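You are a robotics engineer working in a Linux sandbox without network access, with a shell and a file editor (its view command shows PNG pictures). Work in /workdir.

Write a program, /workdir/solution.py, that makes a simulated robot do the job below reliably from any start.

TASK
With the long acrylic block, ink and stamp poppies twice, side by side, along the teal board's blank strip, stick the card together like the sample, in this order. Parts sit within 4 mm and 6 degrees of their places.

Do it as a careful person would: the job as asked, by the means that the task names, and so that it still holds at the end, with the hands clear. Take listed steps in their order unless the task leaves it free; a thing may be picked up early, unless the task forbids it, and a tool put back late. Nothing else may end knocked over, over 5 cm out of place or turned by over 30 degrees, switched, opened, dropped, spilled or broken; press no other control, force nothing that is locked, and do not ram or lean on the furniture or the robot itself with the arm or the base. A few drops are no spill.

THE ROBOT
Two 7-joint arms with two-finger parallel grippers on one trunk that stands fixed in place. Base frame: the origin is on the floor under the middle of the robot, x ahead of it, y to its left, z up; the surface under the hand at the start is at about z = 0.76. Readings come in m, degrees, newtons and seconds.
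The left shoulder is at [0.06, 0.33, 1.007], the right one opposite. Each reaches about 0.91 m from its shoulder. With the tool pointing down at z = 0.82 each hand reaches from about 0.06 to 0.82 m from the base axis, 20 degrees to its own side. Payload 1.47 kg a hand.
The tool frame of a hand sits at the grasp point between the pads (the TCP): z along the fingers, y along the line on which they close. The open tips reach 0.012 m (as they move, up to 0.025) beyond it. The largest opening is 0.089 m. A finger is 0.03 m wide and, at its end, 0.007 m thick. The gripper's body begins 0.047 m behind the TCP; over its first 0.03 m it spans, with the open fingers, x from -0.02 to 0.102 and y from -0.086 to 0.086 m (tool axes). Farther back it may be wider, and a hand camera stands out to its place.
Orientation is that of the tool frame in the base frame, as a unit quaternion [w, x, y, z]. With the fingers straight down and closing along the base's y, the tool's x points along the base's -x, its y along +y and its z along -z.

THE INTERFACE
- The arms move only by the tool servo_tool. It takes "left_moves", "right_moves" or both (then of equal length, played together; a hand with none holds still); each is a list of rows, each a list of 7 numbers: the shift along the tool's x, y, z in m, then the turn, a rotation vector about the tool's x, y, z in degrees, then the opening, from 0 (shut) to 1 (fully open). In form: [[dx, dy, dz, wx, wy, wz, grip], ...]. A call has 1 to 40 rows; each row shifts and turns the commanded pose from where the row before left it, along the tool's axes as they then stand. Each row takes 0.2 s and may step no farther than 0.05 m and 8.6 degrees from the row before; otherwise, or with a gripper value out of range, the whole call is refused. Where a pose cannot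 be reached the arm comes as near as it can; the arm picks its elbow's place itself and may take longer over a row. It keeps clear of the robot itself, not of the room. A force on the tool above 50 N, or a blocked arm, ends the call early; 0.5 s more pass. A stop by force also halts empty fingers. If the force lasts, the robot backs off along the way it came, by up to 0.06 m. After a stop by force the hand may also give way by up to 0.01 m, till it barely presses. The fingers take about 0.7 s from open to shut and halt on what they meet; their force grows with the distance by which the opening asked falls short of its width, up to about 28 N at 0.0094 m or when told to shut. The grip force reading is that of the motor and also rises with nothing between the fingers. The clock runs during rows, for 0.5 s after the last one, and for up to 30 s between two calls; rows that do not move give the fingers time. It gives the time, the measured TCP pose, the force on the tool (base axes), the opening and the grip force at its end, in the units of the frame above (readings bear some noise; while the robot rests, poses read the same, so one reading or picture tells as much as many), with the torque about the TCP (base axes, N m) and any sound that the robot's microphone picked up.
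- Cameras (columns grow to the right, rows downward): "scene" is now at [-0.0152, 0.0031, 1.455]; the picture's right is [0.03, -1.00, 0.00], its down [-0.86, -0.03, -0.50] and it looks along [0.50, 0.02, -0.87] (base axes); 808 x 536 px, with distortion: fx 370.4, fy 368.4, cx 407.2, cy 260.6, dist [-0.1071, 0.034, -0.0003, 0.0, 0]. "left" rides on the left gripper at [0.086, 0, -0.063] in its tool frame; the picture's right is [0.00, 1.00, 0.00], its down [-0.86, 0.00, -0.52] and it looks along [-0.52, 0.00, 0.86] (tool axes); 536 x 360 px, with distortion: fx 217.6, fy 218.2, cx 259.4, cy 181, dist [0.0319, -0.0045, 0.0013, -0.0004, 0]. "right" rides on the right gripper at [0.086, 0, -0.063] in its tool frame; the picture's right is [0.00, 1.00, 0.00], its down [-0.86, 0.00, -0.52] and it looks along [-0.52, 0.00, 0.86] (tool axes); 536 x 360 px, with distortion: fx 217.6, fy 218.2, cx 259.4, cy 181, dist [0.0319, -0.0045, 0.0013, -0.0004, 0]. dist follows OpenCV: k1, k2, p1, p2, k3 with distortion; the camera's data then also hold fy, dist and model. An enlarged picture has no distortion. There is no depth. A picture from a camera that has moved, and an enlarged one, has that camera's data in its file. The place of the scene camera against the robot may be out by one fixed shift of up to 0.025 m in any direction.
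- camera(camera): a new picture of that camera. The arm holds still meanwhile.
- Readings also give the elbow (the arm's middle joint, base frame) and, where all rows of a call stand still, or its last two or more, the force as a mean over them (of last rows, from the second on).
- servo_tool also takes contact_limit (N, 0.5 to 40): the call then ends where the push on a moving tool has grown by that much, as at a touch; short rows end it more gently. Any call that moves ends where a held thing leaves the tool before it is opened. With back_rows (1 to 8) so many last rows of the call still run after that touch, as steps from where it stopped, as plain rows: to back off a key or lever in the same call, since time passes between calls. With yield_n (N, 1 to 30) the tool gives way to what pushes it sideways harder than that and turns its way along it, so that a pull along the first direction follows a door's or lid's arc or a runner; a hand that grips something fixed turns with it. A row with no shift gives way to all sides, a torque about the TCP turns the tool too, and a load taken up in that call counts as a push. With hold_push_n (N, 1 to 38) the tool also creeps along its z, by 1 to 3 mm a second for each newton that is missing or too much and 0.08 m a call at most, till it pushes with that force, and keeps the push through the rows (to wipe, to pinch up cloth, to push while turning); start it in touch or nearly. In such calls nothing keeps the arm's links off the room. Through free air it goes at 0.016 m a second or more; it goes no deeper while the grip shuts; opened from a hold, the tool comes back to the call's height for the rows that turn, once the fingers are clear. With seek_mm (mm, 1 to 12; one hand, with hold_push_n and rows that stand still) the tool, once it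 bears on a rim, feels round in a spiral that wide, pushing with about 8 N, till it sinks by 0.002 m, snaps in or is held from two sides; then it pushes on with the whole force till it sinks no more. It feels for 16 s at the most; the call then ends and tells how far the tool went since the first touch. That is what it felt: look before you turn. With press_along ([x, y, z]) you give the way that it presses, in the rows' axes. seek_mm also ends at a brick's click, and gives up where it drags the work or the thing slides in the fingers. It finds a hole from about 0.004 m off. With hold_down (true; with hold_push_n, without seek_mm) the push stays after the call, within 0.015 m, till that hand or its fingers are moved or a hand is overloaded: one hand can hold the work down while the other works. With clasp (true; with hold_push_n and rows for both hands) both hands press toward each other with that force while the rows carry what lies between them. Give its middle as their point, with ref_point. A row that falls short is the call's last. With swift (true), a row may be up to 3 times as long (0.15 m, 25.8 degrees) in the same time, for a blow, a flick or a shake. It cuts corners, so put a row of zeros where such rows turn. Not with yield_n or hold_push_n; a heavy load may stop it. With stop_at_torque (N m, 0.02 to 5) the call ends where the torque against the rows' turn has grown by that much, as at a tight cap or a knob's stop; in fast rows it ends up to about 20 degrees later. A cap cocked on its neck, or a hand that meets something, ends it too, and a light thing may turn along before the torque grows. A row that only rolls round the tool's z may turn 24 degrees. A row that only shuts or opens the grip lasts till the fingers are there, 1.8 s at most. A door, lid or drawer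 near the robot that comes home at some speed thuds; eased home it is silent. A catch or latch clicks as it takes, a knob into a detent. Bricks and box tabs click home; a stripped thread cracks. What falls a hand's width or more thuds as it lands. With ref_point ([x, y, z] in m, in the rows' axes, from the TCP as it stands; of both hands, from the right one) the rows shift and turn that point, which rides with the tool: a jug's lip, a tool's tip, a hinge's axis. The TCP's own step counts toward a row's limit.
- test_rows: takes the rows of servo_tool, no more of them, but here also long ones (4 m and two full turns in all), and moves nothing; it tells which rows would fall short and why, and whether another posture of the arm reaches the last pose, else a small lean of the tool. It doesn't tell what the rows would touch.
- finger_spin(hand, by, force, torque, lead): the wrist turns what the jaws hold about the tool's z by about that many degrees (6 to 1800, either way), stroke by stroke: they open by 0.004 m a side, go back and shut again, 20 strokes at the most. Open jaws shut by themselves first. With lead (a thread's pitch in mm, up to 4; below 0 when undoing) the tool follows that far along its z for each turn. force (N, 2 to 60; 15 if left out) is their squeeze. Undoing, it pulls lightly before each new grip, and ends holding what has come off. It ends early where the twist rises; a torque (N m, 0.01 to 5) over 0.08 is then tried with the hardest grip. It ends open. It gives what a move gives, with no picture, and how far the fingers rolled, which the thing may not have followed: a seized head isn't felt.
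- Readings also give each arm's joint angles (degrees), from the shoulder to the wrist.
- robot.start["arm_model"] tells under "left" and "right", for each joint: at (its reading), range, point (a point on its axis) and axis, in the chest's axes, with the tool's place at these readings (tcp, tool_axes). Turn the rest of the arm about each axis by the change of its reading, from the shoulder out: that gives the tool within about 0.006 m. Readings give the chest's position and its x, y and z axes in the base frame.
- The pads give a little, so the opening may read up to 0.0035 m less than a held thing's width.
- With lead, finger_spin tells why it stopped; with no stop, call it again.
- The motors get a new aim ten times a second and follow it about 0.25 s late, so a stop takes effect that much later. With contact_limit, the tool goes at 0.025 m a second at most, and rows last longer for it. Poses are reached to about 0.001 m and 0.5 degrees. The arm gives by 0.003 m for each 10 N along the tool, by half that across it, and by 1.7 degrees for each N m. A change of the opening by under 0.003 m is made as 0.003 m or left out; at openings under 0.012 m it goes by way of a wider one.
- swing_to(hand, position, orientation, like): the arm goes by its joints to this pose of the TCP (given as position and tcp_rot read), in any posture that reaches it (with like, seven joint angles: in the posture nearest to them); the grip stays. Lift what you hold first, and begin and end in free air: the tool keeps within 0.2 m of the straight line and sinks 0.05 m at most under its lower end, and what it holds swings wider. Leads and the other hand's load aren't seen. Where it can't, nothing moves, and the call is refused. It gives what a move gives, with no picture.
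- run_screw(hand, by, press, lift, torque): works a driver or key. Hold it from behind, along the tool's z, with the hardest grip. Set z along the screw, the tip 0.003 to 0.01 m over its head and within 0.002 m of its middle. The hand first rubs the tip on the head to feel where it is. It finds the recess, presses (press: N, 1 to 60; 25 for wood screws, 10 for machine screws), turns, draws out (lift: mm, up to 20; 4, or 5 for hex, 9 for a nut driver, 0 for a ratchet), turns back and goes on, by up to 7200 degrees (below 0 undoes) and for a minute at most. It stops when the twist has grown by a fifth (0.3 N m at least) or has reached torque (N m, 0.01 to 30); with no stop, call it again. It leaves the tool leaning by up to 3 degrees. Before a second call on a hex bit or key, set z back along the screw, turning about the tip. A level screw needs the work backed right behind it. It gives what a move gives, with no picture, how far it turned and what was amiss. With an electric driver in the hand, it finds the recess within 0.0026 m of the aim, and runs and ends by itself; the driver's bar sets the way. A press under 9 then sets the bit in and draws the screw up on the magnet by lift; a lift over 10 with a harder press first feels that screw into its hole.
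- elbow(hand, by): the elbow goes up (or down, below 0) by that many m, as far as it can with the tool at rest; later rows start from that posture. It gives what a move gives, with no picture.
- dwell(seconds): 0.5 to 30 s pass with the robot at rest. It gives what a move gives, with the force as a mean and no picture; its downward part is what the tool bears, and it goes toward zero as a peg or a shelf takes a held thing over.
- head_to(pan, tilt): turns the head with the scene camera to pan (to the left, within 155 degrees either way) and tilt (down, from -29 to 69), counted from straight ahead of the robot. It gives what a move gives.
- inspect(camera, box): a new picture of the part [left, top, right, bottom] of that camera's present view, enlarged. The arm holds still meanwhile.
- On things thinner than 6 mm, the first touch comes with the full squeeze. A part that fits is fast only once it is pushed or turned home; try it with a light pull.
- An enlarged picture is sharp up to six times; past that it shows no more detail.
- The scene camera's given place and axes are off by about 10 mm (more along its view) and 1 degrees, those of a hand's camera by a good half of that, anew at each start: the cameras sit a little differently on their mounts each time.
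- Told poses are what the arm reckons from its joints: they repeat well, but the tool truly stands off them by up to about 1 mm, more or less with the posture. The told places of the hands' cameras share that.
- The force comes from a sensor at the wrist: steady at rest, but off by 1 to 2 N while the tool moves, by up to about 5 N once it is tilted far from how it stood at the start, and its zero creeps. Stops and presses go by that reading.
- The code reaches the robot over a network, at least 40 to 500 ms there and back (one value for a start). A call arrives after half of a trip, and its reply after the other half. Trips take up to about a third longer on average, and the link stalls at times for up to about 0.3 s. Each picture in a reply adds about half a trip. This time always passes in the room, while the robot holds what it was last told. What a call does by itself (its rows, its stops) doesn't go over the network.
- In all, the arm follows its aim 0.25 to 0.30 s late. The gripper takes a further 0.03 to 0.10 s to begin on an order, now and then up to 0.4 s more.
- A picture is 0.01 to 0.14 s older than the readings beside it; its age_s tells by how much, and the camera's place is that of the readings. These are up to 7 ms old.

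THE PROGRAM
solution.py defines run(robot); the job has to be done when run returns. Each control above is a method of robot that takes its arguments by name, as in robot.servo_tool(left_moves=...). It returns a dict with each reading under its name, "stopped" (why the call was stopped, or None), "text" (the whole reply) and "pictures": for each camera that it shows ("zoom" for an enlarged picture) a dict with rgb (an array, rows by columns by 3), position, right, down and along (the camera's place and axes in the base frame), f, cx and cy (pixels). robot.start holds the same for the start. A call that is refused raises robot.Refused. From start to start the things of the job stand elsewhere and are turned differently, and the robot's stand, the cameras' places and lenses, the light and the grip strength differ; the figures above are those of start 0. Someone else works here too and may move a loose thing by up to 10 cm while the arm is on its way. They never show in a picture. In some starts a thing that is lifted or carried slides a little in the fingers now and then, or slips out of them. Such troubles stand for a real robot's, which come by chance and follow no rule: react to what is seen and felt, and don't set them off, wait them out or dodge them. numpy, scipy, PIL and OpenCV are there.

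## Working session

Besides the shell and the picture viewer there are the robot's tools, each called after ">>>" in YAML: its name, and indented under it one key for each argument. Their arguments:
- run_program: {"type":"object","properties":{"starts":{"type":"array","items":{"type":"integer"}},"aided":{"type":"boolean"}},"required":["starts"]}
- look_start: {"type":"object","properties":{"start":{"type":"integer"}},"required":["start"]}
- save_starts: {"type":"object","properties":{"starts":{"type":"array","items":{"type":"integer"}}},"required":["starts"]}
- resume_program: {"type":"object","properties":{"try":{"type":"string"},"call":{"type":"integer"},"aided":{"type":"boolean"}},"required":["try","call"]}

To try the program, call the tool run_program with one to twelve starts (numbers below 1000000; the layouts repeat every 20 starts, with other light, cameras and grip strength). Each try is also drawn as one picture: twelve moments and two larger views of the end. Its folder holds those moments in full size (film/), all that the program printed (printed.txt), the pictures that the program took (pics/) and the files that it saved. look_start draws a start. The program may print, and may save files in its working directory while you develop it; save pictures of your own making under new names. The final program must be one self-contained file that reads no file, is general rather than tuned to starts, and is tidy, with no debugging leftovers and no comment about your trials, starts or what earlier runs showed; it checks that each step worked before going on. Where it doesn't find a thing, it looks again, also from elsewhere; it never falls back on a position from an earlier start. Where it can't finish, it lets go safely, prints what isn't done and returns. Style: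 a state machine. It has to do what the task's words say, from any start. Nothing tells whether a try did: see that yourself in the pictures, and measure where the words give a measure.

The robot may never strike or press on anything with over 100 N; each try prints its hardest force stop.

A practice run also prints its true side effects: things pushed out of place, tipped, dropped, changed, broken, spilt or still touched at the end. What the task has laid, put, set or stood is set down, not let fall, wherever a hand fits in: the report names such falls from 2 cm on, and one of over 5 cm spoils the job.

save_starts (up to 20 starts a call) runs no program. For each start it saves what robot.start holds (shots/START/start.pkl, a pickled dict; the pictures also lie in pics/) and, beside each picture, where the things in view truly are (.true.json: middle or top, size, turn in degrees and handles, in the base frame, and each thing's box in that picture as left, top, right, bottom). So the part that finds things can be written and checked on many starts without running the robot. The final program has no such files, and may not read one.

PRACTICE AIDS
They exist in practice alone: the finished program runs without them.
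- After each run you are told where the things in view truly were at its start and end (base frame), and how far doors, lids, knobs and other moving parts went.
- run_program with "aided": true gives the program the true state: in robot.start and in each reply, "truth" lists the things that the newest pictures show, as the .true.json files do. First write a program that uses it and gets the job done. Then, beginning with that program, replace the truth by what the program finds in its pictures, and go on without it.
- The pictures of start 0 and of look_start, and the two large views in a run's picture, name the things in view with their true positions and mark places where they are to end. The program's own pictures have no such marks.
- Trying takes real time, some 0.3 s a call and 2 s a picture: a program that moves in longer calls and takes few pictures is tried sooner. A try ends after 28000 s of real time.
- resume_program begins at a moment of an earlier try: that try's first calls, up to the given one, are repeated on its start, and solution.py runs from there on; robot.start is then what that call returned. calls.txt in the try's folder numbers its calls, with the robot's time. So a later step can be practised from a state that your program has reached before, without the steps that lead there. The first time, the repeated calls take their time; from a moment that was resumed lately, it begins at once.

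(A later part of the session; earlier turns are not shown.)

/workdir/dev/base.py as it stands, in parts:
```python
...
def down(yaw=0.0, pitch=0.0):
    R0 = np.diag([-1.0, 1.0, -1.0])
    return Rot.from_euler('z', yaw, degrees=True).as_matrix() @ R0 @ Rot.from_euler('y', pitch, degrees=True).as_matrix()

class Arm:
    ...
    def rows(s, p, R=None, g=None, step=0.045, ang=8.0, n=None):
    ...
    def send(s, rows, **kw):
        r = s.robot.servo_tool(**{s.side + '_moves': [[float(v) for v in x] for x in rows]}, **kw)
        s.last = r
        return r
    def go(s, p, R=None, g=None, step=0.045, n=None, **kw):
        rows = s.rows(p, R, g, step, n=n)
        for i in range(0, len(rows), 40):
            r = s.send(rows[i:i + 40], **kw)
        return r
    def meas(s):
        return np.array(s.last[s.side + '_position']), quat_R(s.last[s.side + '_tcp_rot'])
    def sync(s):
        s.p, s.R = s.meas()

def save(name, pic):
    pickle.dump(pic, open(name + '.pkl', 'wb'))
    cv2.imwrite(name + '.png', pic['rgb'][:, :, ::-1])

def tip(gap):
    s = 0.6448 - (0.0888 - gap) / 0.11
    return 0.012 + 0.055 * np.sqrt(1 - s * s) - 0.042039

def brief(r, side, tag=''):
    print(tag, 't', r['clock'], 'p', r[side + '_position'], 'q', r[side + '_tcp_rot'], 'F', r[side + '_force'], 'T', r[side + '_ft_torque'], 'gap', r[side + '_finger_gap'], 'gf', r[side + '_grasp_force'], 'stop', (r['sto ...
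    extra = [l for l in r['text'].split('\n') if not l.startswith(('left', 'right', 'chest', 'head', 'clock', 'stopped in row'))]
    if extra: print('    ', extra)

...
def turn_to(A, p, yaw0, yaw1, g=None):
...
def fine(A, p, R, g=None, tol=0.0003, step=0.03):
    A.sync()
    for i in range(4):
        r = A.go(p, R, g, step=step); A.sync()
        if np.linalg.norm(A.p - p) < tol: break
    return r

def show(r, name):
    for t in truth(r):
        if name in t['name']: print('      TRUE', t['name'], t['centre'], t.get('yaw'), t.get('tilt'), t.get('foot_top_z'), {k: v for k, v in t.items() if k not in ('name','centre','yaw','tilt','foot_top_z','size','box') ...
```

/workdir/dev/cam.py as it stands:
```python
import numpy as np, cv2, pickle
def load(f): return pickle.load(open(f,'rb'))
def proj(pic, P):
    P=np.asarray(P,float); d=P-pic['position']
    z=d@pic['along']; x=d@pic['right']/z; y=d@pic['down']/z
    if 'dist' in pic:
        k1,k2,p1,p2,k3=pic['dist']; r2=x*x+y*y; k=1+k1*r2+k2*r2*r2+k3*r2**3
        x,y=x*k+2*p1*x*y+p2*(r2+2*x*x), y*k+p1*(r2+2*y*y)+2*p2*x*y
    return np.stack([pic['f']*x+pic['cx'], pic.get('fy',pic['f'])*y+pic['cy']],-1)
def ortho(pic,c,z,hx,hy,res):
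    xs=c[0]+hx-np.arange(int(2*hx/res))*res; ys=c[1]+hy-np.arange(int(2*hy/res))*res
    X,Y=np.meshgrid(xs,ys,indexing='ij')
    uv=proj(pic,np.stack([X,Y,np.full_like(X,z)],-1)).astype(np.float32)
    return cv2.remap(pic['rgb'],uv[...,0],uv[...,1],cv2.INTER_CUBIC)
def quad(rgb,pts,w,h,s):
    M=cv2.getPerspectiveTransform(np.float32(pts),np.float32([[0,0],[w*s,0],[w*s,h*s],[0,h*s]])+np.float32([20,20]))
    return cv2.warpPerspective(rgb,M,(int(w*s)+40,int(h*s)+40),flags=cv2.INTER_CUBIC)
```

>>> run_program:
  starts: [0]
  aided: true

```text
start 0: the program ran to its end; ended at 265 s after 187 calls; force stops 1, the hardest at 50 N; side effects: none; picture: runs/005_start0/film.png
truly, at the start (base frame, m): long acrylic block middle [0.509, -0.301, 0.772], turned 161.0 degrees; blank strip middle [0.287, -0.112, 0.78], turned -90.0 degrees; red dotted border middle [0.365, -0.112, 0.78], turned -90.0 degrees; red dotted border middle [0.407, -0.112, 0.78], turned -90.0 degrees; green banner middle [0.403, 0.22, 0.78], turned -90.0 degrees; red paper poppy middle [0.343, 0.258, 0.78], turned -90.0 degrees; orange paper poppy middle [0.343, 0.186, 0.78], turned -90.0 degrees; black poppy centre middle [0.279, 0.258, 0.781], turned -90.0 degrees; black poppy centre middle [0.279, 0.186, 0.781], turned -90.0 degrees; black ink pad middle [0.371, -0.318, 0.769], turned 0.0 degrees; poppy field cling stamp middle [0.509, -0.301, 0.762], turned -19.0 degrees; sample card easel middle [0.404, 0.06, 0.831], turned -90.0 degrees; teal layout board middle [0.335, 0.06, 0.769], turned -90.0 degrees; cream card base middle [0.295, 0.06, 0.772], turned -90.0 degrees; dragonfly cling stamp middle [0.646, 0.248, 0.767], turned -79.0 degrees; grid paper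 middle [0.636, 0.098, 0.763], its own corners [[0.497, 0.314, 0.763], [0.496, -0.118, 0.763], [0.775, -0.119, 0.763], [0.776, 0.313, 0.763]], 100% lying open
truly, at the end (base frame, m): long acrylic block middle [0.509, -0.301, 0.772], turned 161.0 degrees; blank strip middle [0.308, 0.059, 0.774], turned -90.0 degrees; red dotted border middle [0.365, -0.112, 0.78], turned -90.0 degrees; red dotted border middle [0.407, -0.112, 0.78], turned -90.0 degrees; green banner middle [0.403, 0.22, 0.78], turned -90.0 degrees; red paper poppy middle [0.255, 0.039, 0.774], turned -91.0 degrees; orange paper poppy middle [0.343, 0.186, 0.78], turned -90.0 degrees; black poppy centre middle [0.279, 0.258, 0.781], turned -90.0 degrees; black poppy centre middle [0.279, 0.186, 0.781], turned -90.0 degrees; black ink pad middle [0.371, -0.318, 0.769], turned 0.0 degrees; cream card base middle [0.295, 0.06, 0.772], turned -90.0 degrees; poppy field cling stamp middle [0.509, -0.301, 0.762], turned -19.0 degrees; sample card easel middle [0.404, 0.06, 0.831], turned -90.0 degrees; teal layout board middle [0.335, 0.06, 0.769], turned -90.0 degrees; stamp scrub pad middle [0.545, -0.5, 0.767], turned -93.0 degrees; grid paper middle [0.636, 0.098, 0.763], its own corners [[0.497, 0.314, 0.763], [0.496, -0.118, 0.763], [0.775, -0.119, 0.763], [0.776, 0.313, 0.763]], 100% lying open
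01, 0.1, 0.01] gap 0.0 gf 22.6 stop 
     ['stops so far: 1, the hardest at 50 N']
regrip 4 t 208.9 p [0.2558, 0.0378, 0.8] q [0.001, 0.708, -0.706, 0.001] F [0.6, 0.6, 4.5] T [-0.03, 0.06, 0.01] gap 0.016 gf 0.1 stop 
     ['stops so far: 1, the hardest at 50 N']
tug t 210.7 p [0.2556, 0.0382, 0.8022] q [0.001, 0.708, -0.707, 0.0] F [0.5, 0.4, -0.4] T [-0.07, 0.08, 0.0] gap 0.016 gf 0.0 stop 
     ['stops so far: 1, the hardest at 50 N']
      TRUE red paper poppy [0.255, 0.04, 0.774] -91.0 0 [0.773, 0.775] {}
      TRUE cream card base [0.295, 0.06, 0.772] -90.0 0 [0.771, 0.773] {}
== F 7
touch t 221.3 p [0.2546, 0.0381, 0.799] q [0.001, 0.708, -0.706, 0.0] F [0.6, 0.1, 0.0] T [-0.01, 0.08, 0.01] gap 0.0 gf 21.9 stop stopped in row 12 (left hand): the force on the tool changed by as much as 
     ['stops so far: 1, the hardest at 50 N']
push t 223.4 p [0.2549, 0.0377, 0.7988] q [0.001, 0.708, -0.706, 0.0] F [-1.4, 1.0, 6.7] T [0.0, 0.11, 0.01] gap 0.0 gf 21.8 stop 
     ['stops so far: 1, the hardest at 50 N']
regrip 7 t 230.7 p [0.2556, 0.0382, 0.8] q [-0.001, 0.708, -0.706, 0.004] F [0.4, -0.1, 2.6] T [-0.04, 0.11, 0.0] gap 0.016 gf 0.1 stop 
     ['stops so far: 1, the hardest at 50 N']
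tug t 232.5 p [0.2552, 0.0389, 0.8023] q [-0.002, 0.708, -0.706, 0.003] F [0.7, 0.3, -0.2] T [-0.05, 0.11, 0.0] gap 0.016 gf 0.1 stop 
     ['stops so far: 1, the hardest at 50 N']
      TRUE red paper poppy [0.255, 0.04, 0.774] -91.0 0 [0.773, 0.775] {}
      TRUE cream card base [0.295, 0.06, 0.772] -90.0 0 [0.771, 0.773] {}
== F 12
touch t 243.0 p [0.2552, 0.0386, 0.7993] q [0.001, 0.708, -0.706, 0.0] F [0.5, 0.3, 0.2] T [-0.08, 0.05, 0.0] gap 0.0 gf 22.1 stop stopped in row 12 (left hand): the force on the tool changed by as much as 
     ['stops so far: 1, the hardest at 50 N']
push t 245.0 p [0.2556, 0.0381, 0.799] q [0.002, 0.708, -0.706, 0.001] F [-2.4, 3.0, 11.9] T [0.02, 0.18, 0.01] gap 0.0 gf 21.7 stop 
     ['stops so far: 1, the hardest at 50 N']
regrip 12 t 254.4 p [0.2552, 0.0385, 0.8003] q [0.001, -0.705, 0.71, -0.005] F [-0.5, -0.1, 2.8] T [-0.08, 0.06, 0.0] gap 0.016 gf 0.1 stop 
     ['stops so far: 1, the hardest at 50 N']
tug t 256.2 p [0.2552, 0.0387, 0.8028] q [0.002, -0.705, 0.709, -0.004] F [0.2, 0.3, -0.3] T [-0.05, 0.02, -0.01] gap 0.016 gf 0.0 stop 
     ['stops so far: 1, the hardest at 50 N']
      TRUE red paper poppy [0.255, 0.039, 0.774] -91.0 0 [0.773, 0.775] {}
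      TRUE cream card base [0.295, 0.06, 0.772] -90.0 0 [0.771, 0.773] {}
```

```bash
cd /workdir/runs/005_start0; grep -v "stops so far" printed.txt | cut -c1-150 | sed 's/ q \[[^]]*\]//; s/ T \[[^]]*\]//; s/stopped in row.*/STOP/'
```

```text
at strip t 9.0 p [0.2875, -0.1111, 0.7999] F [-0.1, 0.0, 0.1] gap 0.0692 gf 0.1 stop 
shut t 10.4 p [0.2872, -0.1112, 0.7999] F [-0.9, 0.1, 0.2] gap 0.0572 gf 12.4 stop 
lift t 12.0 p [0.2874, -0.1118, 0.8303] F [-0.1, 0.1, -0.1] gap 0.0572 gf 12.5 stop 
      TRUE blank strip [0.287, -0.112, 0.811] -90.0 0 [0.809, 0.812] {}
touch t 21.7 p [0.3089, 0.0598, 0.7952] F [0.0, 0.1, 0.6] gap 0.0572 gf 16.4 stop stopped in ro
      TRUE blank strip [0.309, 0.059, 0.774] -90.0 0 [0.773, 0.775] {}
regrip none t 33.3 p [0.3087, 0.0601, 0.7953] F [2.0, -0.2, 2.7] gap 0.0572 gf 12.8 stop 
tug t 35.1 p [0.3079, 0.0596, 0.7984] F [-0.1, 0.0, 0.1] gap 0.0572 gf 13.2 stop 
      TRUE blank strip [0.308, 0.059, 0.777] -91.0 0 [0.776, 0.778] {}
      TRUE cream card base [0.295, 0.06, 0.772] -90.0 0 [0.771, 0.773] {}
      TRUE folded white card base [0.654, 0.122, 0.764] None None None {'corners': [[0.711, 0.052, 0.764], [0.711, 0.191, 0.764], [0.603, 0.192, 0.764
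== F 2
touch t 45.6 p [0.3088, 0.0601, 0.7998] F [0.0, 0.2, 0.4] gap 0.0 gf 22.4 stop STOP
push t 47.7 p [0.3089, 0.0602, 0.7997] F [-0.3, -0.2, 2.7] gap 0.0 gf 21.6 stop 
regrip 2 t 57.3 p [0.3096, 0.0608, 0.7979] F [-0.7, 0.0, 1.8] gap 0.052 gf 0.3 stop STOP
tug t 59.1 p [0.3099, 0.0606, 0.8018] F [0.0, 0.1, 0.0] gap 0.052 gf 0.0 stop 
      TRUE blank strip [0.309, 0.059, 0.774] -90.0 0 [0.773, 0.775] {}
      TRUE cream card base [0.295, 0.06, 0.772] -90.0 0 [0.771, 0.773] {}
      TRUE folded white card base [0.654, 0.122, 0.764] None None None {'corners': [[0.711, 0.052, 0.764], [0.711, 0.191, 0.764], [0.603, 0.192, 0.764
== F 4
touch t 69.5 p [0.309, 0.0605, 0.7999] F [0.0, 0.0, 0.5] gap 0.0 gf 22.1 stop STOP
push t 71.6 p [0.3091, 0.0606, 0.7999] F [-0.5, -0.8, 2.8] gap 0.0 gf 21.9 stop 
regrip 4 t 81.5 p [0.3104, 0.061, 0.7976] F [0.7, -0.6, 5.7] gap 0.0528 gf 3.0 stop 
tug t 83.2 p [0.3094, 0.06, 0.7981] F [0.2, 0.3, 0.4] gap 0.052 gf 0.2 stop 
      TRUE blank strip [0.308, 0.059, 0.774] -90.0 0 [0.772, 0.775] {}
      TRUE cream card base [0.295, 0.06, 0.772] -90.0 0 [0.771, 0.772] {}
      TRUE folded white card base [0.654, 0.122, 0.764] None None None {'corners': [[0.711, 0.052, 0.764], [0.711, 0.191, 0.764], [0.603, 0.192, 0.764
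== F 7
touch t 94.1 p [0.3084, 0.0605, 0.7999] F [0.1, 0.0, 0.3] gap 0.0 gf 22.6 stop STOP
push t 96.1 p [0.3085, 0.0606, 0.7998] F [-1.5, -2.7, 6.9] gap 0.0 gf 22.2 stop 
regrip 7 t 106.3 p [0.3094, 0.0611, 0.7979] F [-0.2, -0.9, 5.2] gap 0.0524 gf 0.5 stop 
tug t 108.0 p [0.3087, 0.0601, 0.7989] F [0.0, 0.1, 0.0] gap 0.052 gf 0.1 stop 
      TRUE blank strip [0.309, 0.059, 0.774] -90.0 0 [0.773, 0.775] {}
      TRUE cream card base [0.295, 0.06, 0.772] -90.0 0 [0.771, 0.773] {}
      TRUE folded white card base [0.654, 0.122, 0.764] None None None {'corners': [[0.711, 0.052, 0.764], [0.711, 0.191, 0.764], [0.603, 0.192, 0.764
== F 12
touch t 118.7 p [0.3092, 0.0605, 0.8002] F [0.0, 0.2, 0.2] gap 0.0 gf 21.4 stop STOP
push t 120.7 p [0.3092, 0.0608, 0.7999] F [-1.4, -4.5, 10.8] gap 0.0 gf 21.9 stop 
regrip 12 t 130.8 p [0.3091, 0.0605, 0.798] F [-0.9, -0.4, 4.1] gap 0.0524 gf 0.9 stop 
tug t 132.7 p [0.3085, 0.0599, 0.7988] F [0.0, 0.0, 0.0] gap 0.052 gf 0.0 stop 
      TRUE blank strip [0.309, 0.059, 0.774] -90.0 0 [0.773, 0.775] {}
      TRUE cream card base [0.295, 0.06, 0.772] -90.0 0 [0.771, 0.773] {}
      TRUE folded white card base [0.654, 0.122, 0.764] None None None {'corners': [[0.711, 0.052, 0.764], [0.711, 0.191, 0.764], [0.603, 0.192, 0.764
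at red t 150.0 p [0.3422, 0.2583, 0.8033] F [0.3, 0.1, -0.6] gap 0.0328 gf 0.0 stop 
shut t 151.4 p [0.3425, 0.2578, 0.8036] F [0.6, 0.0, 0.3] gap 0.0252 gf 22.4 stop 
lift t 153.0 p [0.3428, 0.2582, 0.8336] F [0.2, 0.3, -0.7] gap 0.0252 gf 22.5 stop 
      TRUE red paper poppy [0.343, 0.259, 0.81] -90.0 0 [0.809, 0.812] {}
touch t 162.5 p [0.2554, 0.0384, 0.7977] F [0.0, 0.2, -0.1] gap 0.0252 gf 22.7 stop stopped in 
      TRUE red paper poppy [0.255, 0.039, 0.774] -91.0 0 [0.773, 0.775] {}
== F 2
touch t 171.9 p [0.2549, 0.0385, 0.7992] F [0.2, 0.3, 0.1] gap 0.0 gf 21.9 stop STOP
push t 173.9 p [0.255, 0.0382, 0.7991] F [-0.1, 1.1, 2.5] gap 0.0 gf 22.4 stop 
regrip 2 t 184.1 p [0.2555, 0.0382, 0.7997] F [0.2, 0.9, 5.0] gap 0.016 gf 0.0 stop 
tug t 185.9 p [0.2548, 0.0394, 0.8011] F [0.5, 0.2, -0.1] gap 0.016 gf 0.1 stop 
      TRUE red paper poppy [0.255, 0.039, 0.774] -91.0 0 [0.773, 0.775] {}
      TRUE cream card base [0.295, 0.06, 0.772] -90.0 0 [0.771, 0.773] {}
== F 4
touch t 196.3 p [0.2554, 0.0388, 0.7993] F [0.3, 0.2, 0.0] gap 0.0 gf 22.1 stop STOP
push t 198.3 p [0.2558, 0.0383, 0.7992] F [-0.2, 0.9, 2.5] gap 0.0 gf 22.6 stop 
regrip 4 t 208.9 p [0.2558, 0.0378, 0.8] F [0.6, 0.6, 4.5] gap 0.016 gf 0.1 stop 
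tug t 210.7 p [0.2556, 0.0382, 0.8022] F [0.5, 0.4, -0.4] gap 0.016 gf 0.0 stop 
      TRUE red paper poppy [0.255, 0.04, 0.774] -91.0 0 [0.773, 0.775] {}
      TRUE cream card base [0.295, 0.06, 0.772] -90.0 0 [0.771, 0.773] {}
== F 7
touch t 221.3 p [0.2546, 0.0381, 0.799] F [0.6, 0.1, 0.0] gap 0.0 gf 21.9 stop STOP
push t 223.4 p [0.2549, 0.0377, 0.7988] F [-1.4, 1.0, 6.7] gap 0.0 gf 21.8 stop 
regrip 7 t 230.7 p [0.2556, 0.0382, 0.8] F [0.4, -0.1, 2.6] gap 0.016 gf 0.1 stop 
tug t 232.5 p [0.2552, 0.0389, 0.8023] F [0.7, 0.3, -0.2] gap 0.016 gf 0.1 stop 
      TRUE red paper poppy [0.255, 0.04, 0.774] -91.0 0 [0.773, 0.775] {}
      TRUE cream card base [0.295, 0.06, 0.772] -90.0 0 [0.771, 0.773] {}
== F 12
touch t 243.0 p [0.2552, 0.0386, 0.7993] F [0.5, 0.3, 0.2] gap 0.0 gf 22.1 stop STOP
push t 245.0 p [0.2556, 0.0381, 0.799] F [-2.4, 3.0, 11.9] gap 0.0 gf 21.7 stop 
regrip 12 t 254.4 p [0.2552, 0.0385, 0.8003] F [-0.5, -0.1, 2.8] gap 0.016 gf 0.1 stop 
tug t 256.2 p [0.2552, 0.0387, 0.8028] F [0.2, 0.3, -0.3] gap 0.016 gf 0.0 stop 
      TRUE red paper poppy [0.255, 0.039, 0.774] -91.0 0 [0.773, 0.775] {}
      TRUE cream card base [0.295, 0.06, 0.772] -90.0 0 [0.771, 0.773] {}
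```

```bash
cd /workdir; cat >> dev/base.py <<'EOF'

import builtins
_log = open('log.txt', 'w')
def print(*a):
    builtins.print(*a, file=_log); _log.flush()
EOF
cat dev/base.py > solution.py; cat >> solution.py <<'EOF'

def shove(robot, A, name, start, vec, z, yaw):
    s = A.side
    fine(A, np.array([*start, z + 0.025 + 0.012]), down(yaw), 0.0, tol=1); A.go(A.p, n=3)
    r = A.go(A.p - [0, 0, 0.016], step=0.002, contact_limit=0.8); A.sync()
    r = A.go(A.p + [0, 0, 0.0006])
    r = A.go(A.p + [*vec, 0], step=0.001, contact_limit=3); brief(r, s, 'shove'); A.sync()
    r = A.go(A.p + [-vec[0] / 3, -vec[1] / 3, 0.002]); r = A.go(A.p + [0, 0, 0.02]); A.sync()
    r = robot.camera(camera=s); show(r, name); show(r, 'cream')

def press(robot, A, xy, ztop, yaw, F):
    s = A.side
    fine(A, np.array([*xy, ztop + 0.025 + 0.008]), down(yaw), 0.0, tol=1); A.go(A.p, n=3)
    r = A.go(A.p - [0, 0, 0.012], step=0.001, contact_limit=0.8); brief(r, s, 'touch'); A.sync()
    p0 = A.p.copy(); f0 = np.array(r[s + '_force'])
    for share in (0.4, 0.8, 1, 1):
        f = np.array(r[s + '_force']) - f0; d = np.array(r[s + '_position']) - p0
        r = A.go(A.p + [*(f[:2] * 0.00012 - d[:2]), -(share * F - f[2]) * 0.0003], n=2); brief(r, s, 'push'); print('   cmd', (A.p - p0) * 1000)
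    A.send(A.rows(p0, n=2) + A.rows(p0 + [0, 0, 0.02], n=2)); A.sync()

def carry(robot, A, name, src, dst, w, yaw, ztip, tag, zput, via=None):
    s = A.side
    g = (w + 0.012) / 0.0888
    fine(A, np.array([*src, 0.83]), down(yaw), g, tol=1)
    r = fine(A, np.array([*src, ztip + tip(w)]), down(yaw), g, step=0.01); brief(r, s, 'at ' + tag)
    r = A.go(A.p, g=max(0, (w - 0.005)) / 0.0888); brief(r, s, 'shut')
    r = A.go(A.p + [0, 0, 0.014], step=0.01); brief(r, s, 'lift')
    r = robot.camera(camera=s); save(tag + '_1', r['pictures'][s]); show(r, name)
    if via is not None:
        for v in via: r = A.go([*v, A.p[2]], step=0.01, contact_limit=5); brief(r, s, 'via'); A.sync()
    r = A.go([*dst, A.p[2]], step=0.01, contact_limit=5); brief(r, s, 'via')
    r = fine(A, np.array([*dst, zput + tip(w) + 0.005]), down(yaw), step=0.01); brief(r, s, 'over')
    r = A.go(A.p - [0, 0, 0.008], step=0.001, contact_limit=0.8); brief(r, s, 'touch'); A.sync()
    save(tag + '_2', robot.inspect(camera='scene', box=[330, 170, 500, 310])['pictures']['zoom'])
    r = A.go(A.p, g=(w + 0.005) / 0.0888)
    r = A.go(A.p + [0, 0, 0.02], step=0.01); A.sync()
    r = robot.camera(camera=s); show(r, name)

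def run(robot):
    L, R = Arm(robot, 'left'), Arm(robot, 'right')
    c = np.array([0.295, 0.16])
    turn_to(R, [0.354, -0.246 - 0.03, 0.88], 0, -90)
    r = robot.camera(camera='right'); save('pad0', r['pictures']['right'])
    save('pad0z', robot.inspect(camera='right', box=[150, 0, 390, 160])['pictures']['zoom'])
    R.go([0.354 + 0.06, -0.246, 0.84], down(-90)); turn_to(R, [0.354, -0.246, 0.82], -90, 0)
    save('pad1z', robot.inspect(camera='right', box=[110, 60, 410, 260])['pictures']['zoom'])
    turn_to(R, [0.483, -0.228, 0.88], 0, -241)
    R.go(R.p + down(-241)[:, 0] * -0.04 - [0, 0, 0.03])
    save('stampz', robot.inspect(camera='right', box=[170, 10, 350, 160])['pictures']['zoom'])
    turn_to(R, [0.30, -0.1, 0.90], -241, -90, 0.0)
    for k in range(4):
        p = np.array([0.287, -0.012, 0.84]) + [0.02 * (k % 2), 0.03 * (k // 2), 0]
        R.sync(); r = R.go(p, down(-90)); print('err0', np.round((R.meas()[0] - p) * 1000, 1))
        r = R.go(R.p, n=3); print('wait', np.round((R.meas()[0] - p) * 1000, 1))
        for i in range(4):
            R.sync(); R.go(p, down(-90)); print('  corr', np.round((R.meas()[0] - p) * 1000, 1), np.round(np.degrees(Rot.from_matrix(R.meas()[1] @ down(-90).T).as_rotvec()), 2))
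    d = c + [0.0475, 0]
    carry(robot, R, 'border', c + [0.112, -0.187], d + [0, -0.015], 0.010, -90, 0.778, 'b2', 0.773, via=[c + [0.0, -0.187], c + [0.0, -0.015]])
    shove(robot, R, 'border', d + [-0.016, 0], [0.005, 0], 0.773, -90)
    press(robot, R, d + [0.001, 0], 0.775, -90, 8)
    shove(robot, R, 'border', d + [-0.016, -0.04], [0.008, 0], 0.773, -90)
    print(R.last['text'])
    R.go([0.29, 0.16, 0.83]); R.go([0.29, -0.15, 0.9])
    turn_to(L, [0.30, 0.36, 0.9], 0, 90, 0.3)
    d = c + [-0.04, -0.021]
    carry(robot, L, 'red paper', c + [0.048, 0.198], d, 0.025, 90, 0.778, 'red', 0.773)
    press(robot, L, d, 0.775, 90, 8)
    carry(robot, L, 'centre', c + [-0.016, 0.198], d, 0.012, 90, 0.7795, 'c1', 0.775)
    shove(robot, L, 'centre', d + [-0.015, 0], [0.004, 0], 0.775, 90)
    press(robot, L, d + [0.001, 0], 0.78, 90, 8)
    shove(robot, L, 'centre', d + [0.017, 0], [-0.008, 0], 0.775, 90)
    shove(robot, L, 'red paper', d + [0.023, 0], [-0.008, 0], 0.773, 90)
    L.go([0.255, 0.16, 0.86]); L.go([0.3, 0.38, 0.9])
    r = robot.inspect(camera='scene', box=[270, 200, 440, 340]); save('end', r['pictures']['zoom'])
EOF
```

```text
(no output)
```

>>> run_program:
  starts: [9]
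  aided: true

```text
start 9: the program ran to its end; ended at 183 s after 160 calls; force stops 0; side effects: none; picture: runs/006_start9/film.png
truly, at the start (base frame, m): long acrylic block middle [0.483, -0.228, 0.772], turned 119.0 degrees; blank strip middle [0.287, -0.012, 0.78], turned -90.0 degrees; red dotted border middle [0.365, -0.012, 0.78], turned -90.0 degrees; red dotted border middle [0.407, -0.012, 0.78], turned -90.0 degrees; green banner middle [0.403, 0.32, 0.78], turned -90.0 degrees; red paper poppy middle [0.343, 0.358, 0.78], turned -90.0 degrees; orange paper poppy middle [0.343, 0.286, 0.78], turned -90.0 degrees; black poppy centre middle [0.279, 0.358, 0.781], turned -90.0 degrees; black poppy centre middle [0.279, 0.286, 0.781], turned -90.0 degrees; sample card easel middle [0.404, 0.16, 0.831], turned -90.0 degrees; teal layout board middle [0.335, 0.16, 0.769], turned -90.0 degrees; dragonfly cling stamp middle [0.646, 0.348, 0.767], turned -79.0 degrees; poppy field cling stamp middle [0.484, -0.228, 0.762], turned -61.0 degrees; cream card base middle [0.295, 0.16, 0.772], turned -90.0 degrees; poppy stamp case lid middle [0.699, 0.4, 0.777], turned to -0.0 degrees (shut 0.0, open 184.0); black ink pad middle [0.354, -0.246, 0.769], turned 3.0 degrees
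truly, at the end (base frame, m): long acrylic block middle [0.483, -0.228, 0.772], turned 119.0 degrees; blank strip middle [0.287, -0.012, 0.78], turned -90.0 degrees; red dotted border middle [0.365, -0.012, 0.78], turned -90.0 degrees; red dotted border middle [0.343, 0.16, 0.774], turned -90.0 degrees; green banner middle [0.403, 0.32, 0.78], turned -90.0 degrees; red paper poppy middle [0.343, 0.358, 0.78], turned -90.0 degrees; orange paper poppy middle [0.343, 0.286, 0.78], turned -90.0 degrees; black poppy centre middle [0.279, 0.358, 0.781], turned -90.0 degrees; black poppy centre middle [0.279, 0.286, 0.781], turned -90.0 degrees; black ink pad middle [0.354, -0.246, 0.769], turned 3.0 degrees; poppy field cling stamp middle [0.484, -0.228, 0.762], turned -61.0 degrees; teal layout board middle [0.335, 0.16, 0.769], turned -90.0 degrees; cream card base middle [0.295, 0.16, 0.772], turned -90.0 degrees; sample card easel middle [0.404, 0.16, 0.831], turned -90.0 degrees; stamp scrub pad middle [0.545, -0.4, 0.767], turned -93.0 degrees; plate of the stamping platform middle [0.576, 0.72, 0.775], turned to -0.2 degrees (shut 0.0, open 108.0)
truly, parts that move: poppy stamp case lid turns from 0 (shut) to 184 (open) degrees: -0 at the start, -0 to -0 on the way, -0 at the end; stamp cleaner spray trigger turns from 0 (shut) to 20 (open) degrees: -0 at the start, -0 to -0 on the way, -0 at the end; plate of the stamping platform turns from 0 (shut) to 108 (open) degrees: -0.2 at the start, -0.2 to -0.2 on the way, -0.2 at the end
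```

```bash
cd /workdir/runs/006_start9; grep -v "stops so far\|^left\|^chest\|^head" log.txt | cut -c1-170 | sed 's/ q \[[^]]*\]//; s/ T \[[^]]*\]//; s/stopped in row.*/STOP/'
```

```text
err0 [-0.6  0.6 -0.3]
wait [-0.6  0.8 -0.2]
  corr [ 0.8 -0.3 -0.4] [-0.08 -0.24 -0.16]
  corr [-0.5  0.  -0.1] [-0.08  0.24  0.32]
  corr [ 0.5 -0.4 -0.3] [ 0.41 -0.24 -0.16]
  corr [-0.5  0.6  0.8] [-0.08  0.24 -0.16]
err0 [ 0.2 -0.4 -0.7]
wait [ 0.5 -0.7 -0.2]
  corr [-0.5  0.8 -0.1] [-0.24  0.08 -0.16]
  corr [ 0.2 -0.8 -0.3] [ 0.32 -0.32 -0.16]
  corr [0.5 0.7 0.9] [-0.24  0.08  0.32]
  corr [-0.6 -0.7 -0.2] [ 0.24  0.08 -0.16]
err0 [-0.6  0.3 -0.6]
wait [-0.3  0.2 -0.4]
  corr [ 0.7  0.2 -0.4] [-0.08  0.08 -0.  ]
  corr [-0.5  0.2  0.6] [-0.08  0.08 -0.  ]
  corr [ 1.   0.3 -0.5] [ 0.41 -0.41 -0.  ]
  corr [-1.  -0.6 -0.3] [-0.08  0.08 -0.  ]
err0 [0.3 0.3 0.7]
wait [0.4 0.  0.5]
  corr [0.4 0.1 0.6] [-0.08  0.08 -0.  ]
  corr [-0.9  0.1 -0.8] [-0.08  0.08 -0.  ]
  corr [0.6 0.1 0.4] [-0.08  0.08 -0.  ]
  corr [-0.6  0.   0.4] [-0.08 -0.41 -0.  ]
at b2 t 46.0 p [0.4074, -0.0272, 0.802] F [-0.2, -0.6, -0.2] gap 0.022 gf 0.1 stop 
shut t 47.7 p [0.4075, -0.0271, 0.8021] F [-0.1, -0.4, 0.2] gap 0.01 gf 17.9 stop 
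lift t 48.7 p [0.4078, -0.0271, 0.8163] F [0.1, -0.6, 0.0] gap 0.01 gf 18.1 stop 
      TRUE red dotted border [0.365, -0.012, 0.78] -90.0 0 [0.779, 0.781] {}
      TRUE red dotted border [0.407, -0.012, 0.795] -90.0 0 [0.793, 0.796] {}
via t 54.0 p [0.2948, -0.027, 0.8163] F [0.4, -0.3, 0.1] gap 0.01 gf 17.9 stop 
via t 61.4 p [0.2952, 0.1456, 0.8149] F [-0.3, -0.4, -0.1] gap 0.01 gf 18.0 stop 
via t 63.9 p [0.3426, 0.1453, 0.8159] F [-0.1, -0.3, 0.0] gap 0.01 gf 17.8 stop 
over t 67.2 p [0.3428, 0.1443, 0.8028] F [0.0, -0.2, 0.2] gap 0.01 gf 18.6 stop 
touch t 69.4 p [0.3431, 0.1447, 0.7974] F [-0.1, -0.4, 0.6] gap 0.01 gf 18.4 stop STOP
      TRUE red dotted border [0.365, -0.012, 0.78] -90.0 0 [0.779, 0.781] {}
      TRUE red dotted border [0.343, 0.16, 0.774] -90.0 0 [0.773, 0.775] {}
shove t 79.0 p [0.3315, 0.1605, 0.7971] F [-0.2, -0.4, -0.1] gap 0.0 gf 21.3 stop 
      TRUE red dotted border [0.365, -0.012, 0.78] -90.0 0 [0.779, 0.781] {}
      TRUE red dotted border [0.343, 0.16, 0.774] -90.0 0 [0.773, 0.775] {}
      TRUE cream card base [0.295, 0.16, 0.772] -90.0 0 [0.771, 0.773] {}
touch t 84.6 p [0.3432, 0.1601, 0.8049] F [0.2, -0.5, -0.1] gap 0.0 gf 21.0 stop STOP
push t 85.6 p [0.343, 0.16, 0.8038] F [0.1, -0.5, 0.1] gap 0.0 gf 21.5 stop 
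   cmd [ 0.    0.   -0.96]
push t 86.6 p [0.3431, 0.1602, 0.8016] F [0.1, -0.6, 0.1] gap 0.0 gf 21.4 stop 
   cmd [ 0.188  0.1   -2.82 ]
push t 87.6 p [0.343, 0.1601, 0.7998] F [0.3, -0.5, 0.2] gap 0.0 gf 20.8 stop 
   cmd [ 0.276 -0.012 -5.16 ]
push t 88.6 p [0.344, 0.1603, 0.7989] F [0.2, -1.0, 3.0] gap 0.0 gf 21.4 stop 
   cmd [ 0.488 -0.012 -7.47 ]
shove t 97.2 p [0.3345, 0.1202, 0.8022] F [-0.1, -0.4, 0.1] gap 0.0 gf 20.6 stop 
      TRUE red dotted border [0.365, -0.012, 0.78] -90.0 0 [0.779, 0.781] {}
      TRUE red dotted border [0.343, 0.16, 0.774] -90.0 0 [0.773, 0.775] {}
      TRUE cream card base [0.295, 0.16, 0.772] -90.0 0 [0.771, 0.773] {}
clock: 99.0
right_position: [0.332, 0.12, 0.8244]
right_tcp_rot: [-0.001, 0.708, 0.707, 0.0]
right_force: [0.1, -0.1, 0.2]
right_ft_torque: [0.02, 0.02, 0.01]
right_finger_gap: 0.0
right_grasp_force: 21.3
right_joint angles: [35.5, 23.1, 24.9, 114.2, -13.2, 45.4, -21.9]
right_elbow: [0.176, -0.2199, 1.2581]
right joints allow a turn about the tool's z of: [210.0, -180.0]
at red t 109.1 p [0.3189, 0.3721, 0.9188] F [-0.3, -0.1, 0.1] gap 0.0368 gf 0.1 stop 
shut t 110.1 p [0.3189, 0.3721, 0.9188] F [-0.2, -0.1, -0.1] gap 0.02 gf 0.1 stop 
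lift t 111.1 p [0.3185, 0.372, 0.9325] F [-0.4, 0.2, 0.3] gap 0.02 gf 0.0 stop 
      TRUE red paper poppy [0.343, 0.358, 0.78] -90.0 0 [0.779, 0.781] {}
via t 112.8 p [0.3136, 0.3552, 0.9339] F [0.1, 0.0, -0.4] gap 0.02 gf 0.0 stop 
over t 116.0 p [0.3089, 0.3499, 0.9325] F [-0.3, 0.1, 0.1] gap 0.02 gf 0.0 stop 
touch t 118.4 p [0.3092, 0.3516, 0.926] F [0.0, 0.3, 0.1] gap 0.02 gf 0.1 stop 
      TRUE red paper poppy [0.343, 0.358, 0.78] -90.0 0 [0.779, 0.781] {}
touch t 125.5 p [0.3044, 0.3422, 0.9356] F [-0.3, 0.2, 0.0] gap 0.0 gf 22.6 stop 
push t 126.5 p [0.3043, 0.3422, 0.9345] F [-0.2, 0.1, 0.1] gap 0.0 gf 22.5 stop 
   cmd [ 0.    0.   -0.96]
push t 127.6 p [0.3041, 0.3431, 0.9326] F [0.1, 0.4, 0.5] gap 0.0 gf 22.7 stop 
   cmd [ 0.112 -0.012 -2.85 ]
push t 128.8 p [0.3041, 0.343, 0.9316] F [-0.3, -0.1, 0.0] gap 0.0 gf 22.2 stop 
   cmd [ 0.46  -0.888 -5.1  ]
push t 129.6 p [0.3041, 0.343, 0.9317] F [-0.2, 0.1, -0.1] gap 0.0 gf 22.7 stop 
   cmd [ 0.76  -1.724 -7.5  ]
at c1 t 135.4 p [0.2959, 0.3516, 0.9313] F [-0.1, 0.1, -0.1] gap 0.024 gf 0.1 stop 
shut t 136.4 p [0.296, 0.3517, 0.9313] F [0.1, 0.2, -0.1] gap 0.008 gf 0.2 stop 
lift t 137.4 p [0.2959, 0.3521, 0.9449] F [-0.5, 0.4, 0.0] gap 0.008 gf 0.0 stop 
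      TRUE black poppy centre [0.279, 0.358, 0.781] -90.0 0 [0.779, 0.784] {}
      TRUE black poppy centre [0.279, 0.286, 0.781] -90.0 0 [0.779, 0.784] {}
via t 139.1 p [0.2923, 0.3336, 0.9458] F [-0.1, 0.1, 0.2] gap 0.008 gf 0.1 stop 
over t 142.3 p [0.2891, 0.3307, 0.9446] F [-0.1, -0.1, -0.1] gap 0.008 gf 0.0 stop 
touch t 144.5 p [0.2886, 0.3327, 0.9401] F [-0.2, 0.2, -0.1] gap 0.008 gf 0.0 stop 
      TRUE black poppy centre [0.279, 0.358, 0.781] -90.0 0 [0.779, 0.784] {}
      TRUE black poppy centre [0.279, 0.286, 0.781] -90.0 0 [0.779, 0.784] {}
shove t 153.2 p [0.2887, 0.3225, 0.9489] F [-0.2, 0.1, -0.2] gap 0.0 gf 23.1 stop 
      TRUE black poppy centre [0.279, 0.358, 0.781] -90.0 0 [0.779, 0.784] {}
      TRUE black poppy centre [0.279, 0.286, 0.781] -90.0 0 [0.779, 0.784] {}
      TRUE cream card base [0.295, 0.16, 0.772] -90.0 0 [0.771, 0.773] {}
touch t 159.0 p [0.2845, 0.312, 0.9573] F [0.0, 0.0, -0.1] gap 0.0 gf 22.5 stop 
push t 160.0 p [0.2848, 0.3121, 0.9561] F [0.1, 0.1, 0.1] gap 0.0 gf 22.1 stop 
   cmd [ 0.    0.   -0.96]
push t 161.1 p [0.2844, 0.313, 0.9551] F [-0.1, -0.2, 0.0] gap 0.0 gf 22.6 stop 
   cmd [-0.288 -0.088 -2.82 ]
push t 162.1 p [0.2835, 0.313, 0.954] F [-0.2, 0.2, -0.1] gap 0.0 gf 22.8 stop 
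   cmd [-0.2   -1.112 -5.19 ]
push t 163.2 p [0.2842, 0.3133, 0.953] F [-0.2, 0.2, 0.2] gap 0.0 gf 22.9 stop 
   cmd [ 0.776 -2.088 -7.59 ]
shove t 171.0 p [0.2745, 0.3012, 0.9652] F [-0.1, 0.0, 0.1] gap 0.0 gf 23.0 stop 
      TRUE black poppy centre [0.279, 0.358, 0.781] -90.0 0 [0.779, 0.784] {}
      TRUE black poppy centre [0.279, 0.286, 0.781] -90.0 0 [0.779, 0.784] {}
      TRUE cream card base [0.295, 0.16, 0.772] -90.0 0 [0.771, 0.773] {}
shove t 179.1 p [0.2681, 0.2902, 0.9741] F [-0.1, -0.2, 0.2] gap 0.0 gf 22.9 stop 
      TRUE red paper poppy [0.343, 0.358, 0.78] -90.0 0 [0.779, 0.781] {}
      TRUE cream card base [0.295, 0.16, 0.772] -90.0 0 [0.771, 0.773] {}
```

```bash
cd /workdir/runs/006_start9; python3 -c "
import cv2,numpy as np,glob
f=sorted(glob.glob('film/*.png'));print(f)
a=[cv2.imread(f[i]) for i in (7,10)]
b=[cv2.resize(cv2.imread(n+'.png'),(539,360)) for n in ['pad0z','pad1z','stampz']]
r=np.hstack(b)[:,:1616]
cv2.imwrite('/tmp/a.png',np.vstack([np.hstack([cv2.resize(x,(808,536)) for x in a]),r]))
"; sed -n '88,100p' calls.txt; python3 -c "
import pickle
for i in range(20):
    s=pickle.load(open(f'/workdir/shots/{i}/start.pkl','rb')); print(i,s['left_joint angles'],s['right_joint angles'])"
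```

```text
['film/00_0s.png', 'film/01_20s.png', 'film/02_31s.png', 'film/03_48s.png', 'film/04_61s.png', 'film/05_77s.png', 'film/06_89s.png', 'film/07_106s.png', 'film/08_120s.png', 'film/09_142s.png', 'film/10_159s.png', 'film/11_183s.png']
88 111.1 s servo_tool
89 111.2 s camera
90 112.8 s servo_tool
91 113.6 s servo_tool
92 114.4 s servo_tool
93 115.2 s servo_tool
94 116.0 s servo_tool
95 118.4 s servo_tool
96 118.5 s inspect
97 119.5 s servo_tool
98 120.7 s servo_tool
99 120.8 s camera
100 122.1 s servo_tool
0 [64.5, -30.1, -36.1, 121.3, -17.3, 84.0, -146.0] [78.8, -34.2, -47.5, 126.2, -24.9, 79.5, -138.3]
1 [12.6, 3.8, 15.1, 100.1, -1.1, 76.1, -152.1] [75.0, -42.4, -40.6, 120.5, -26.1, 93.7, -139.2]
2 [-9.6, 10.2, 45.4, 83.9, -7.2, 88.9, -144.5] [-61.7, -14.9, 44.6, 117.7, 10.8, 73.3, 158.8]
3 [-84.6, -18.2, 65.3, 117.6, 17.4, 71.1, 153.8] [45.6, -14.8, -7.4, 115.7, -1.9, 79.0, -141.2]
4 [60.0, -32.4, -32.2, 117.0, -16.6, 91.2, -148.4] [47.3, -17.6, -10.0, 117.9, -3.1, 79.5, -141.7]
5 [83.2, -41.2, -46.4, 120.9, -28.5, 90.1, -135.2] [45.2, -15.3, -7.3, 117.1, -1.9, 78.1, -141.4]
6 [38.1, -13.9, -0.9, 108.1, -0.3, 85.9, -142.9] [73.1, -42.8, -41.1, 124.9, -26.6, 90.0, -139.5]
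7 [87.3, -30.8, -63.4, 119.9, -28.1, 76.6, -145.4] [58.5, -22.3, -20.1, 115.0, -7.5, 86.2, -139.6]
8 [61.6, -28.6, -23.7, 121.5, -10.9, 85.2, -138.3] [60.5, -23.1, -22.0, 118.9, -8.5, 82.8, -138.7]
9 [-68.6, -31.7, 43.8, 122.2, 21.4, 82.2, 147.7] [26.2, 6.7, 12.9, 92.8, -1.6, 80.6, -140.7]
10 [24.8, 3.1, 11.0, 91.3, -0.6, 85.7, -144.2] [72.9, -50.5, -45.7, 117.8, -34.1, 100.4, -147.0]
11 [-46.3, -11.5, 29.3, 114.7, 5.8, 75.4, 161.0] [26.0, 7.9, 14.0, 88.6, -1.9, 83.8, -139.9]
12 [37.6, -22.4, -16.1, 125.7, -6.3, 76.0, -155.9] [61.2, -22.9, -22.5, 119.5, -8.7, 82.0, -138.4]
13 [36.8, -11.7, 1.8, 110.2, 0.4, 81.4, -141.5] [74.6, -48.5, -49.0, 119.0, -34.7, 96.2, -147.0]
14 [73.3, -29.0, -51.6, 126.8, -23.3, 73.6, -147.5] [31.4, -5.6, -1.6, 114.6, -0.2, 70.9, -150.2]
15 [60.5, -22.2, -21.6, 114.0, -8.0, 86.8, -139.1] [83.1, -21.1, -50.7, 120.7, -16.9, 73.7, -140.8]
16 [38.9, -17.1, -15.0, 123.8, -4.5, 72.8, -154.0] [81.0, -29.2, -48.8, 123.5, -22.1, 77.7, -139.0]
17 [60.4, -20.1, -20.9, 112.6, -7.1, 86.3, -138.9] [79.2, -33.6, -44.1, 115.9, -22.6, 89.6, -139.5]
18 [39.4, -14.7, -14.2, 122.6, -3.8, 71.7, -153.3] [59.9, -34.1, -22.6, 120.8, -12.5, 91.3, -139.4]
19 [40.1, -12.5, -13.1, 112.8, -2.9, 79.5, -152.3] [76.0, -39.1, -44.2, 125.9, -26.2, 84.9, -138.6]
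```

View /tmp/a.png

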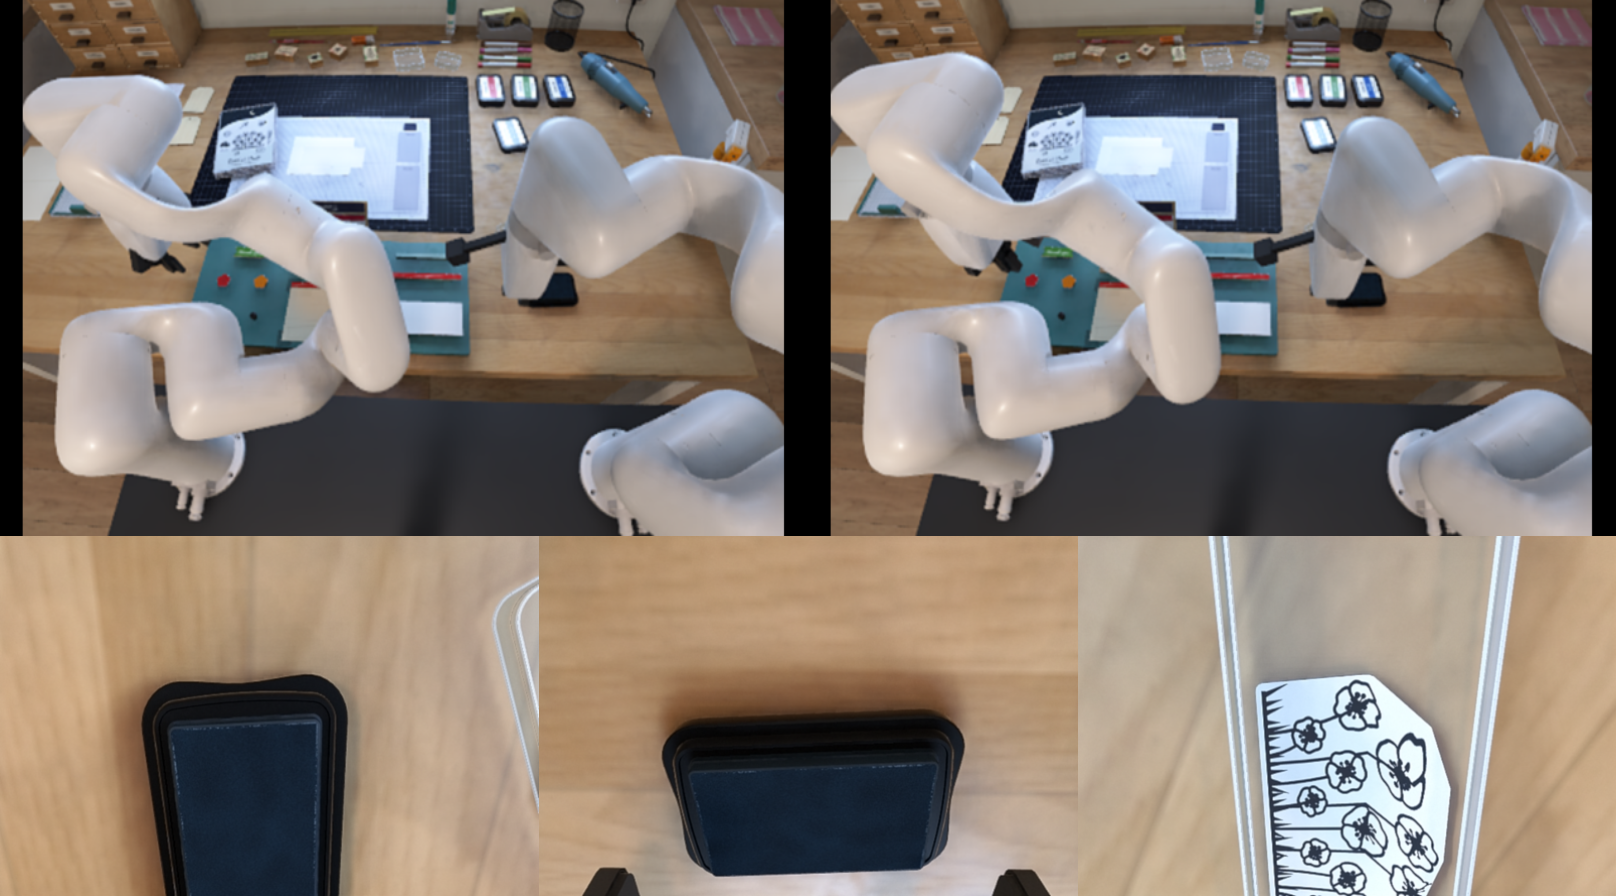

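>>> save_starts:
  starts: [20,21,22,23,24,25,26,27,28,29,30,31,32,33,34,35,36,37,38,39]

```text
shots/20: start.pkl, pics/000_scene.true.json, pics/000_right.true.json, pics/000_left.true.json
shots/21: start.pkl, pics/000_scene.true.json, pics/000_right.true.json, pics/000_left.true.json
shots/22: start.pkl, pics/000_scene.true.json, pics/000_right.true.json, pics/000_left.true.json
shots/23: start.pkl, pics/000_scene.true.json, pics/000_right.true.json, pics/000_left.true.json
shots/24: start.pkl, pics/000_scene.true.json, pics/000_right.true.json, pics/000_left.true.json
shots/25: start.pkl, pics/000_scene.true.json, pics/000_right.true.json, pics/000_left.true.json
shots/26: start.pkl, pics/000_scene.true.json, pics/000_right.true.json, pics/000_left.true.json
shots/27: start.pkl, pics/000_scene.true.json, pics/000_right.true.json, pics/000_left.true.json
shots/28: start.pkl, pics/000_scene.true.json, pics/000_right.true.json, pics/000_left.true.json
shots/29: start.pkl, pics/000_scene.true.json, pics/000_right.true.json, pics/000_left.true.json
shots/30: start.pkl, pics/000_scene.true.json, pics/000_right.true.json, pics/000_left.true.json
shots/31: start.pkl, pics/000_scene.true.json, pics/000_right.true.json, pics/000_left.true.json
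shots/32: start.pkl, pics/000_scene.true.json, pics/000_right.true.json, pics/000_left.true.json
shots/33: start.pkl, pics/000_scene.true.json, pics/000_right.true.json, pics/000_left.true.json
shots/34: start.pkl, pics/000_scene.true.json, pics/000_right.true.json, pics/000_left.true.json
shots/35: start.pkl, pics/000_scene.true.json, pics/000_right.true.json, pics/000_left.true.json
shots/36: start.pkl, pics/000_scene.true.json, pics/000_right.true.json, pics/000_left.true.json
shots/37: start.pkl, pics/000_scene.true.json, pics/000_right.true.json, pics/000_left.true.json
shots/38: start.pkl, pics/000_scene.true.json, pics/000_right.true.json, pics/000_left.true.json
shots/39: start.pkl, pics/000_scene.true.json, pics/000_right.true.json, pics/000_left.true.json
```

```bash
cd /workdir/dev; cat > stats.py <<'EOF'
from cam import *
import json
tiles=[]; rows={}
for i in range(40):
    s=load(f'../shots/{i}/start.pkl'); T={}
    for c in ['scene','left','right']:
        for t in json.load(open(f'../shots/{i}/pics/000_{c}.true.json'))['things']: T[t['name']]=t
    c0=np.array(T['blank strip']['centre'][:2])+[0.008,0.172]
    if i>=20: print(i,c0.round(3),T['long acrylic block']['centre'][:2],T['long acrylic block']['yaw'],end=' | ')
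    p=s['pictures']['scene']
    tiles.append(ortho(p,c0+[0.10,-0.1],0.775,0.22,0.40,0.002))
    pts={'teal':([0.01,0.16],.771),'cream':([0,0],.773),'white':([-0.008,-0.172],.781),'red':([0.048,0.198],.781),'orange':([0.048,0.126],.781),'wood':([-0.07,-0.33],.76)}
    pts['pad']=(np.array(T['black ink pad']['centre'][:2])-c0,.778) if 'black ink pad' in T else ([0,0],0)
cv2.imwrite('/tmp/a.png',np.vstack([np.hstack(tiles[20+i*4:24+i*4]) for i in range(5)])[:,:,::-1])
EOF
python3 stats.py
```

```text
20 [0.295 0.06 ] [0.509, -0.301] 161.0 | 21 [0.295 0.01 ] [0.522, -0.349] -148.0 | 22 [ 0.295 -0.04 ] [0.487, -0.389] -11.0 | 23 [0.445 0.16 ] [0.694, -0.15] -21.0 | 24 [0.295 0.11 ] [0.49, -0.26] 104.0 | 25 [0.445 0.11 ] [0.677, -0.235] 105.0 | 26 [0.295 0.01 ] [0.499, -0.415] -10.0 | 27 [0.345 0.06 ] [0.592, -0.325] 92.0 | 28 [0.345 0.06 ] [0.544, -0.323] 99.0 | 29 [0.295 0.16 ] [0.483, -0.228] 119.0 | 30 [ 0.345 -0.04 ] [0.539, -0.444] 21.0 | 31 [0.295 0.16 ] [0.545, -0.175] 84.0 | 32 [0.295 0.06 ] [0.533, -0.257] 44.0 | 33 [ 0.345 -0.04 ] [0.617, -0.414] 9.0 | 34 [0.345 0.11 ] [0.617, -0.267] 63.0 | 35 [0.295 0.06 ] [0.537, -0.312] -156.0 | 36 [0.395 0.06 ] [0.607, -0.317] -178.0 | 37 [0.395 0.01 ] [0.658, -0.31] 156.0 | 38 [0.445 0.01 ] [0.704, -0.342] 159.0 | 39 [0.345 0.01 ] [0.579, -0.339] -146.0 | 
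```

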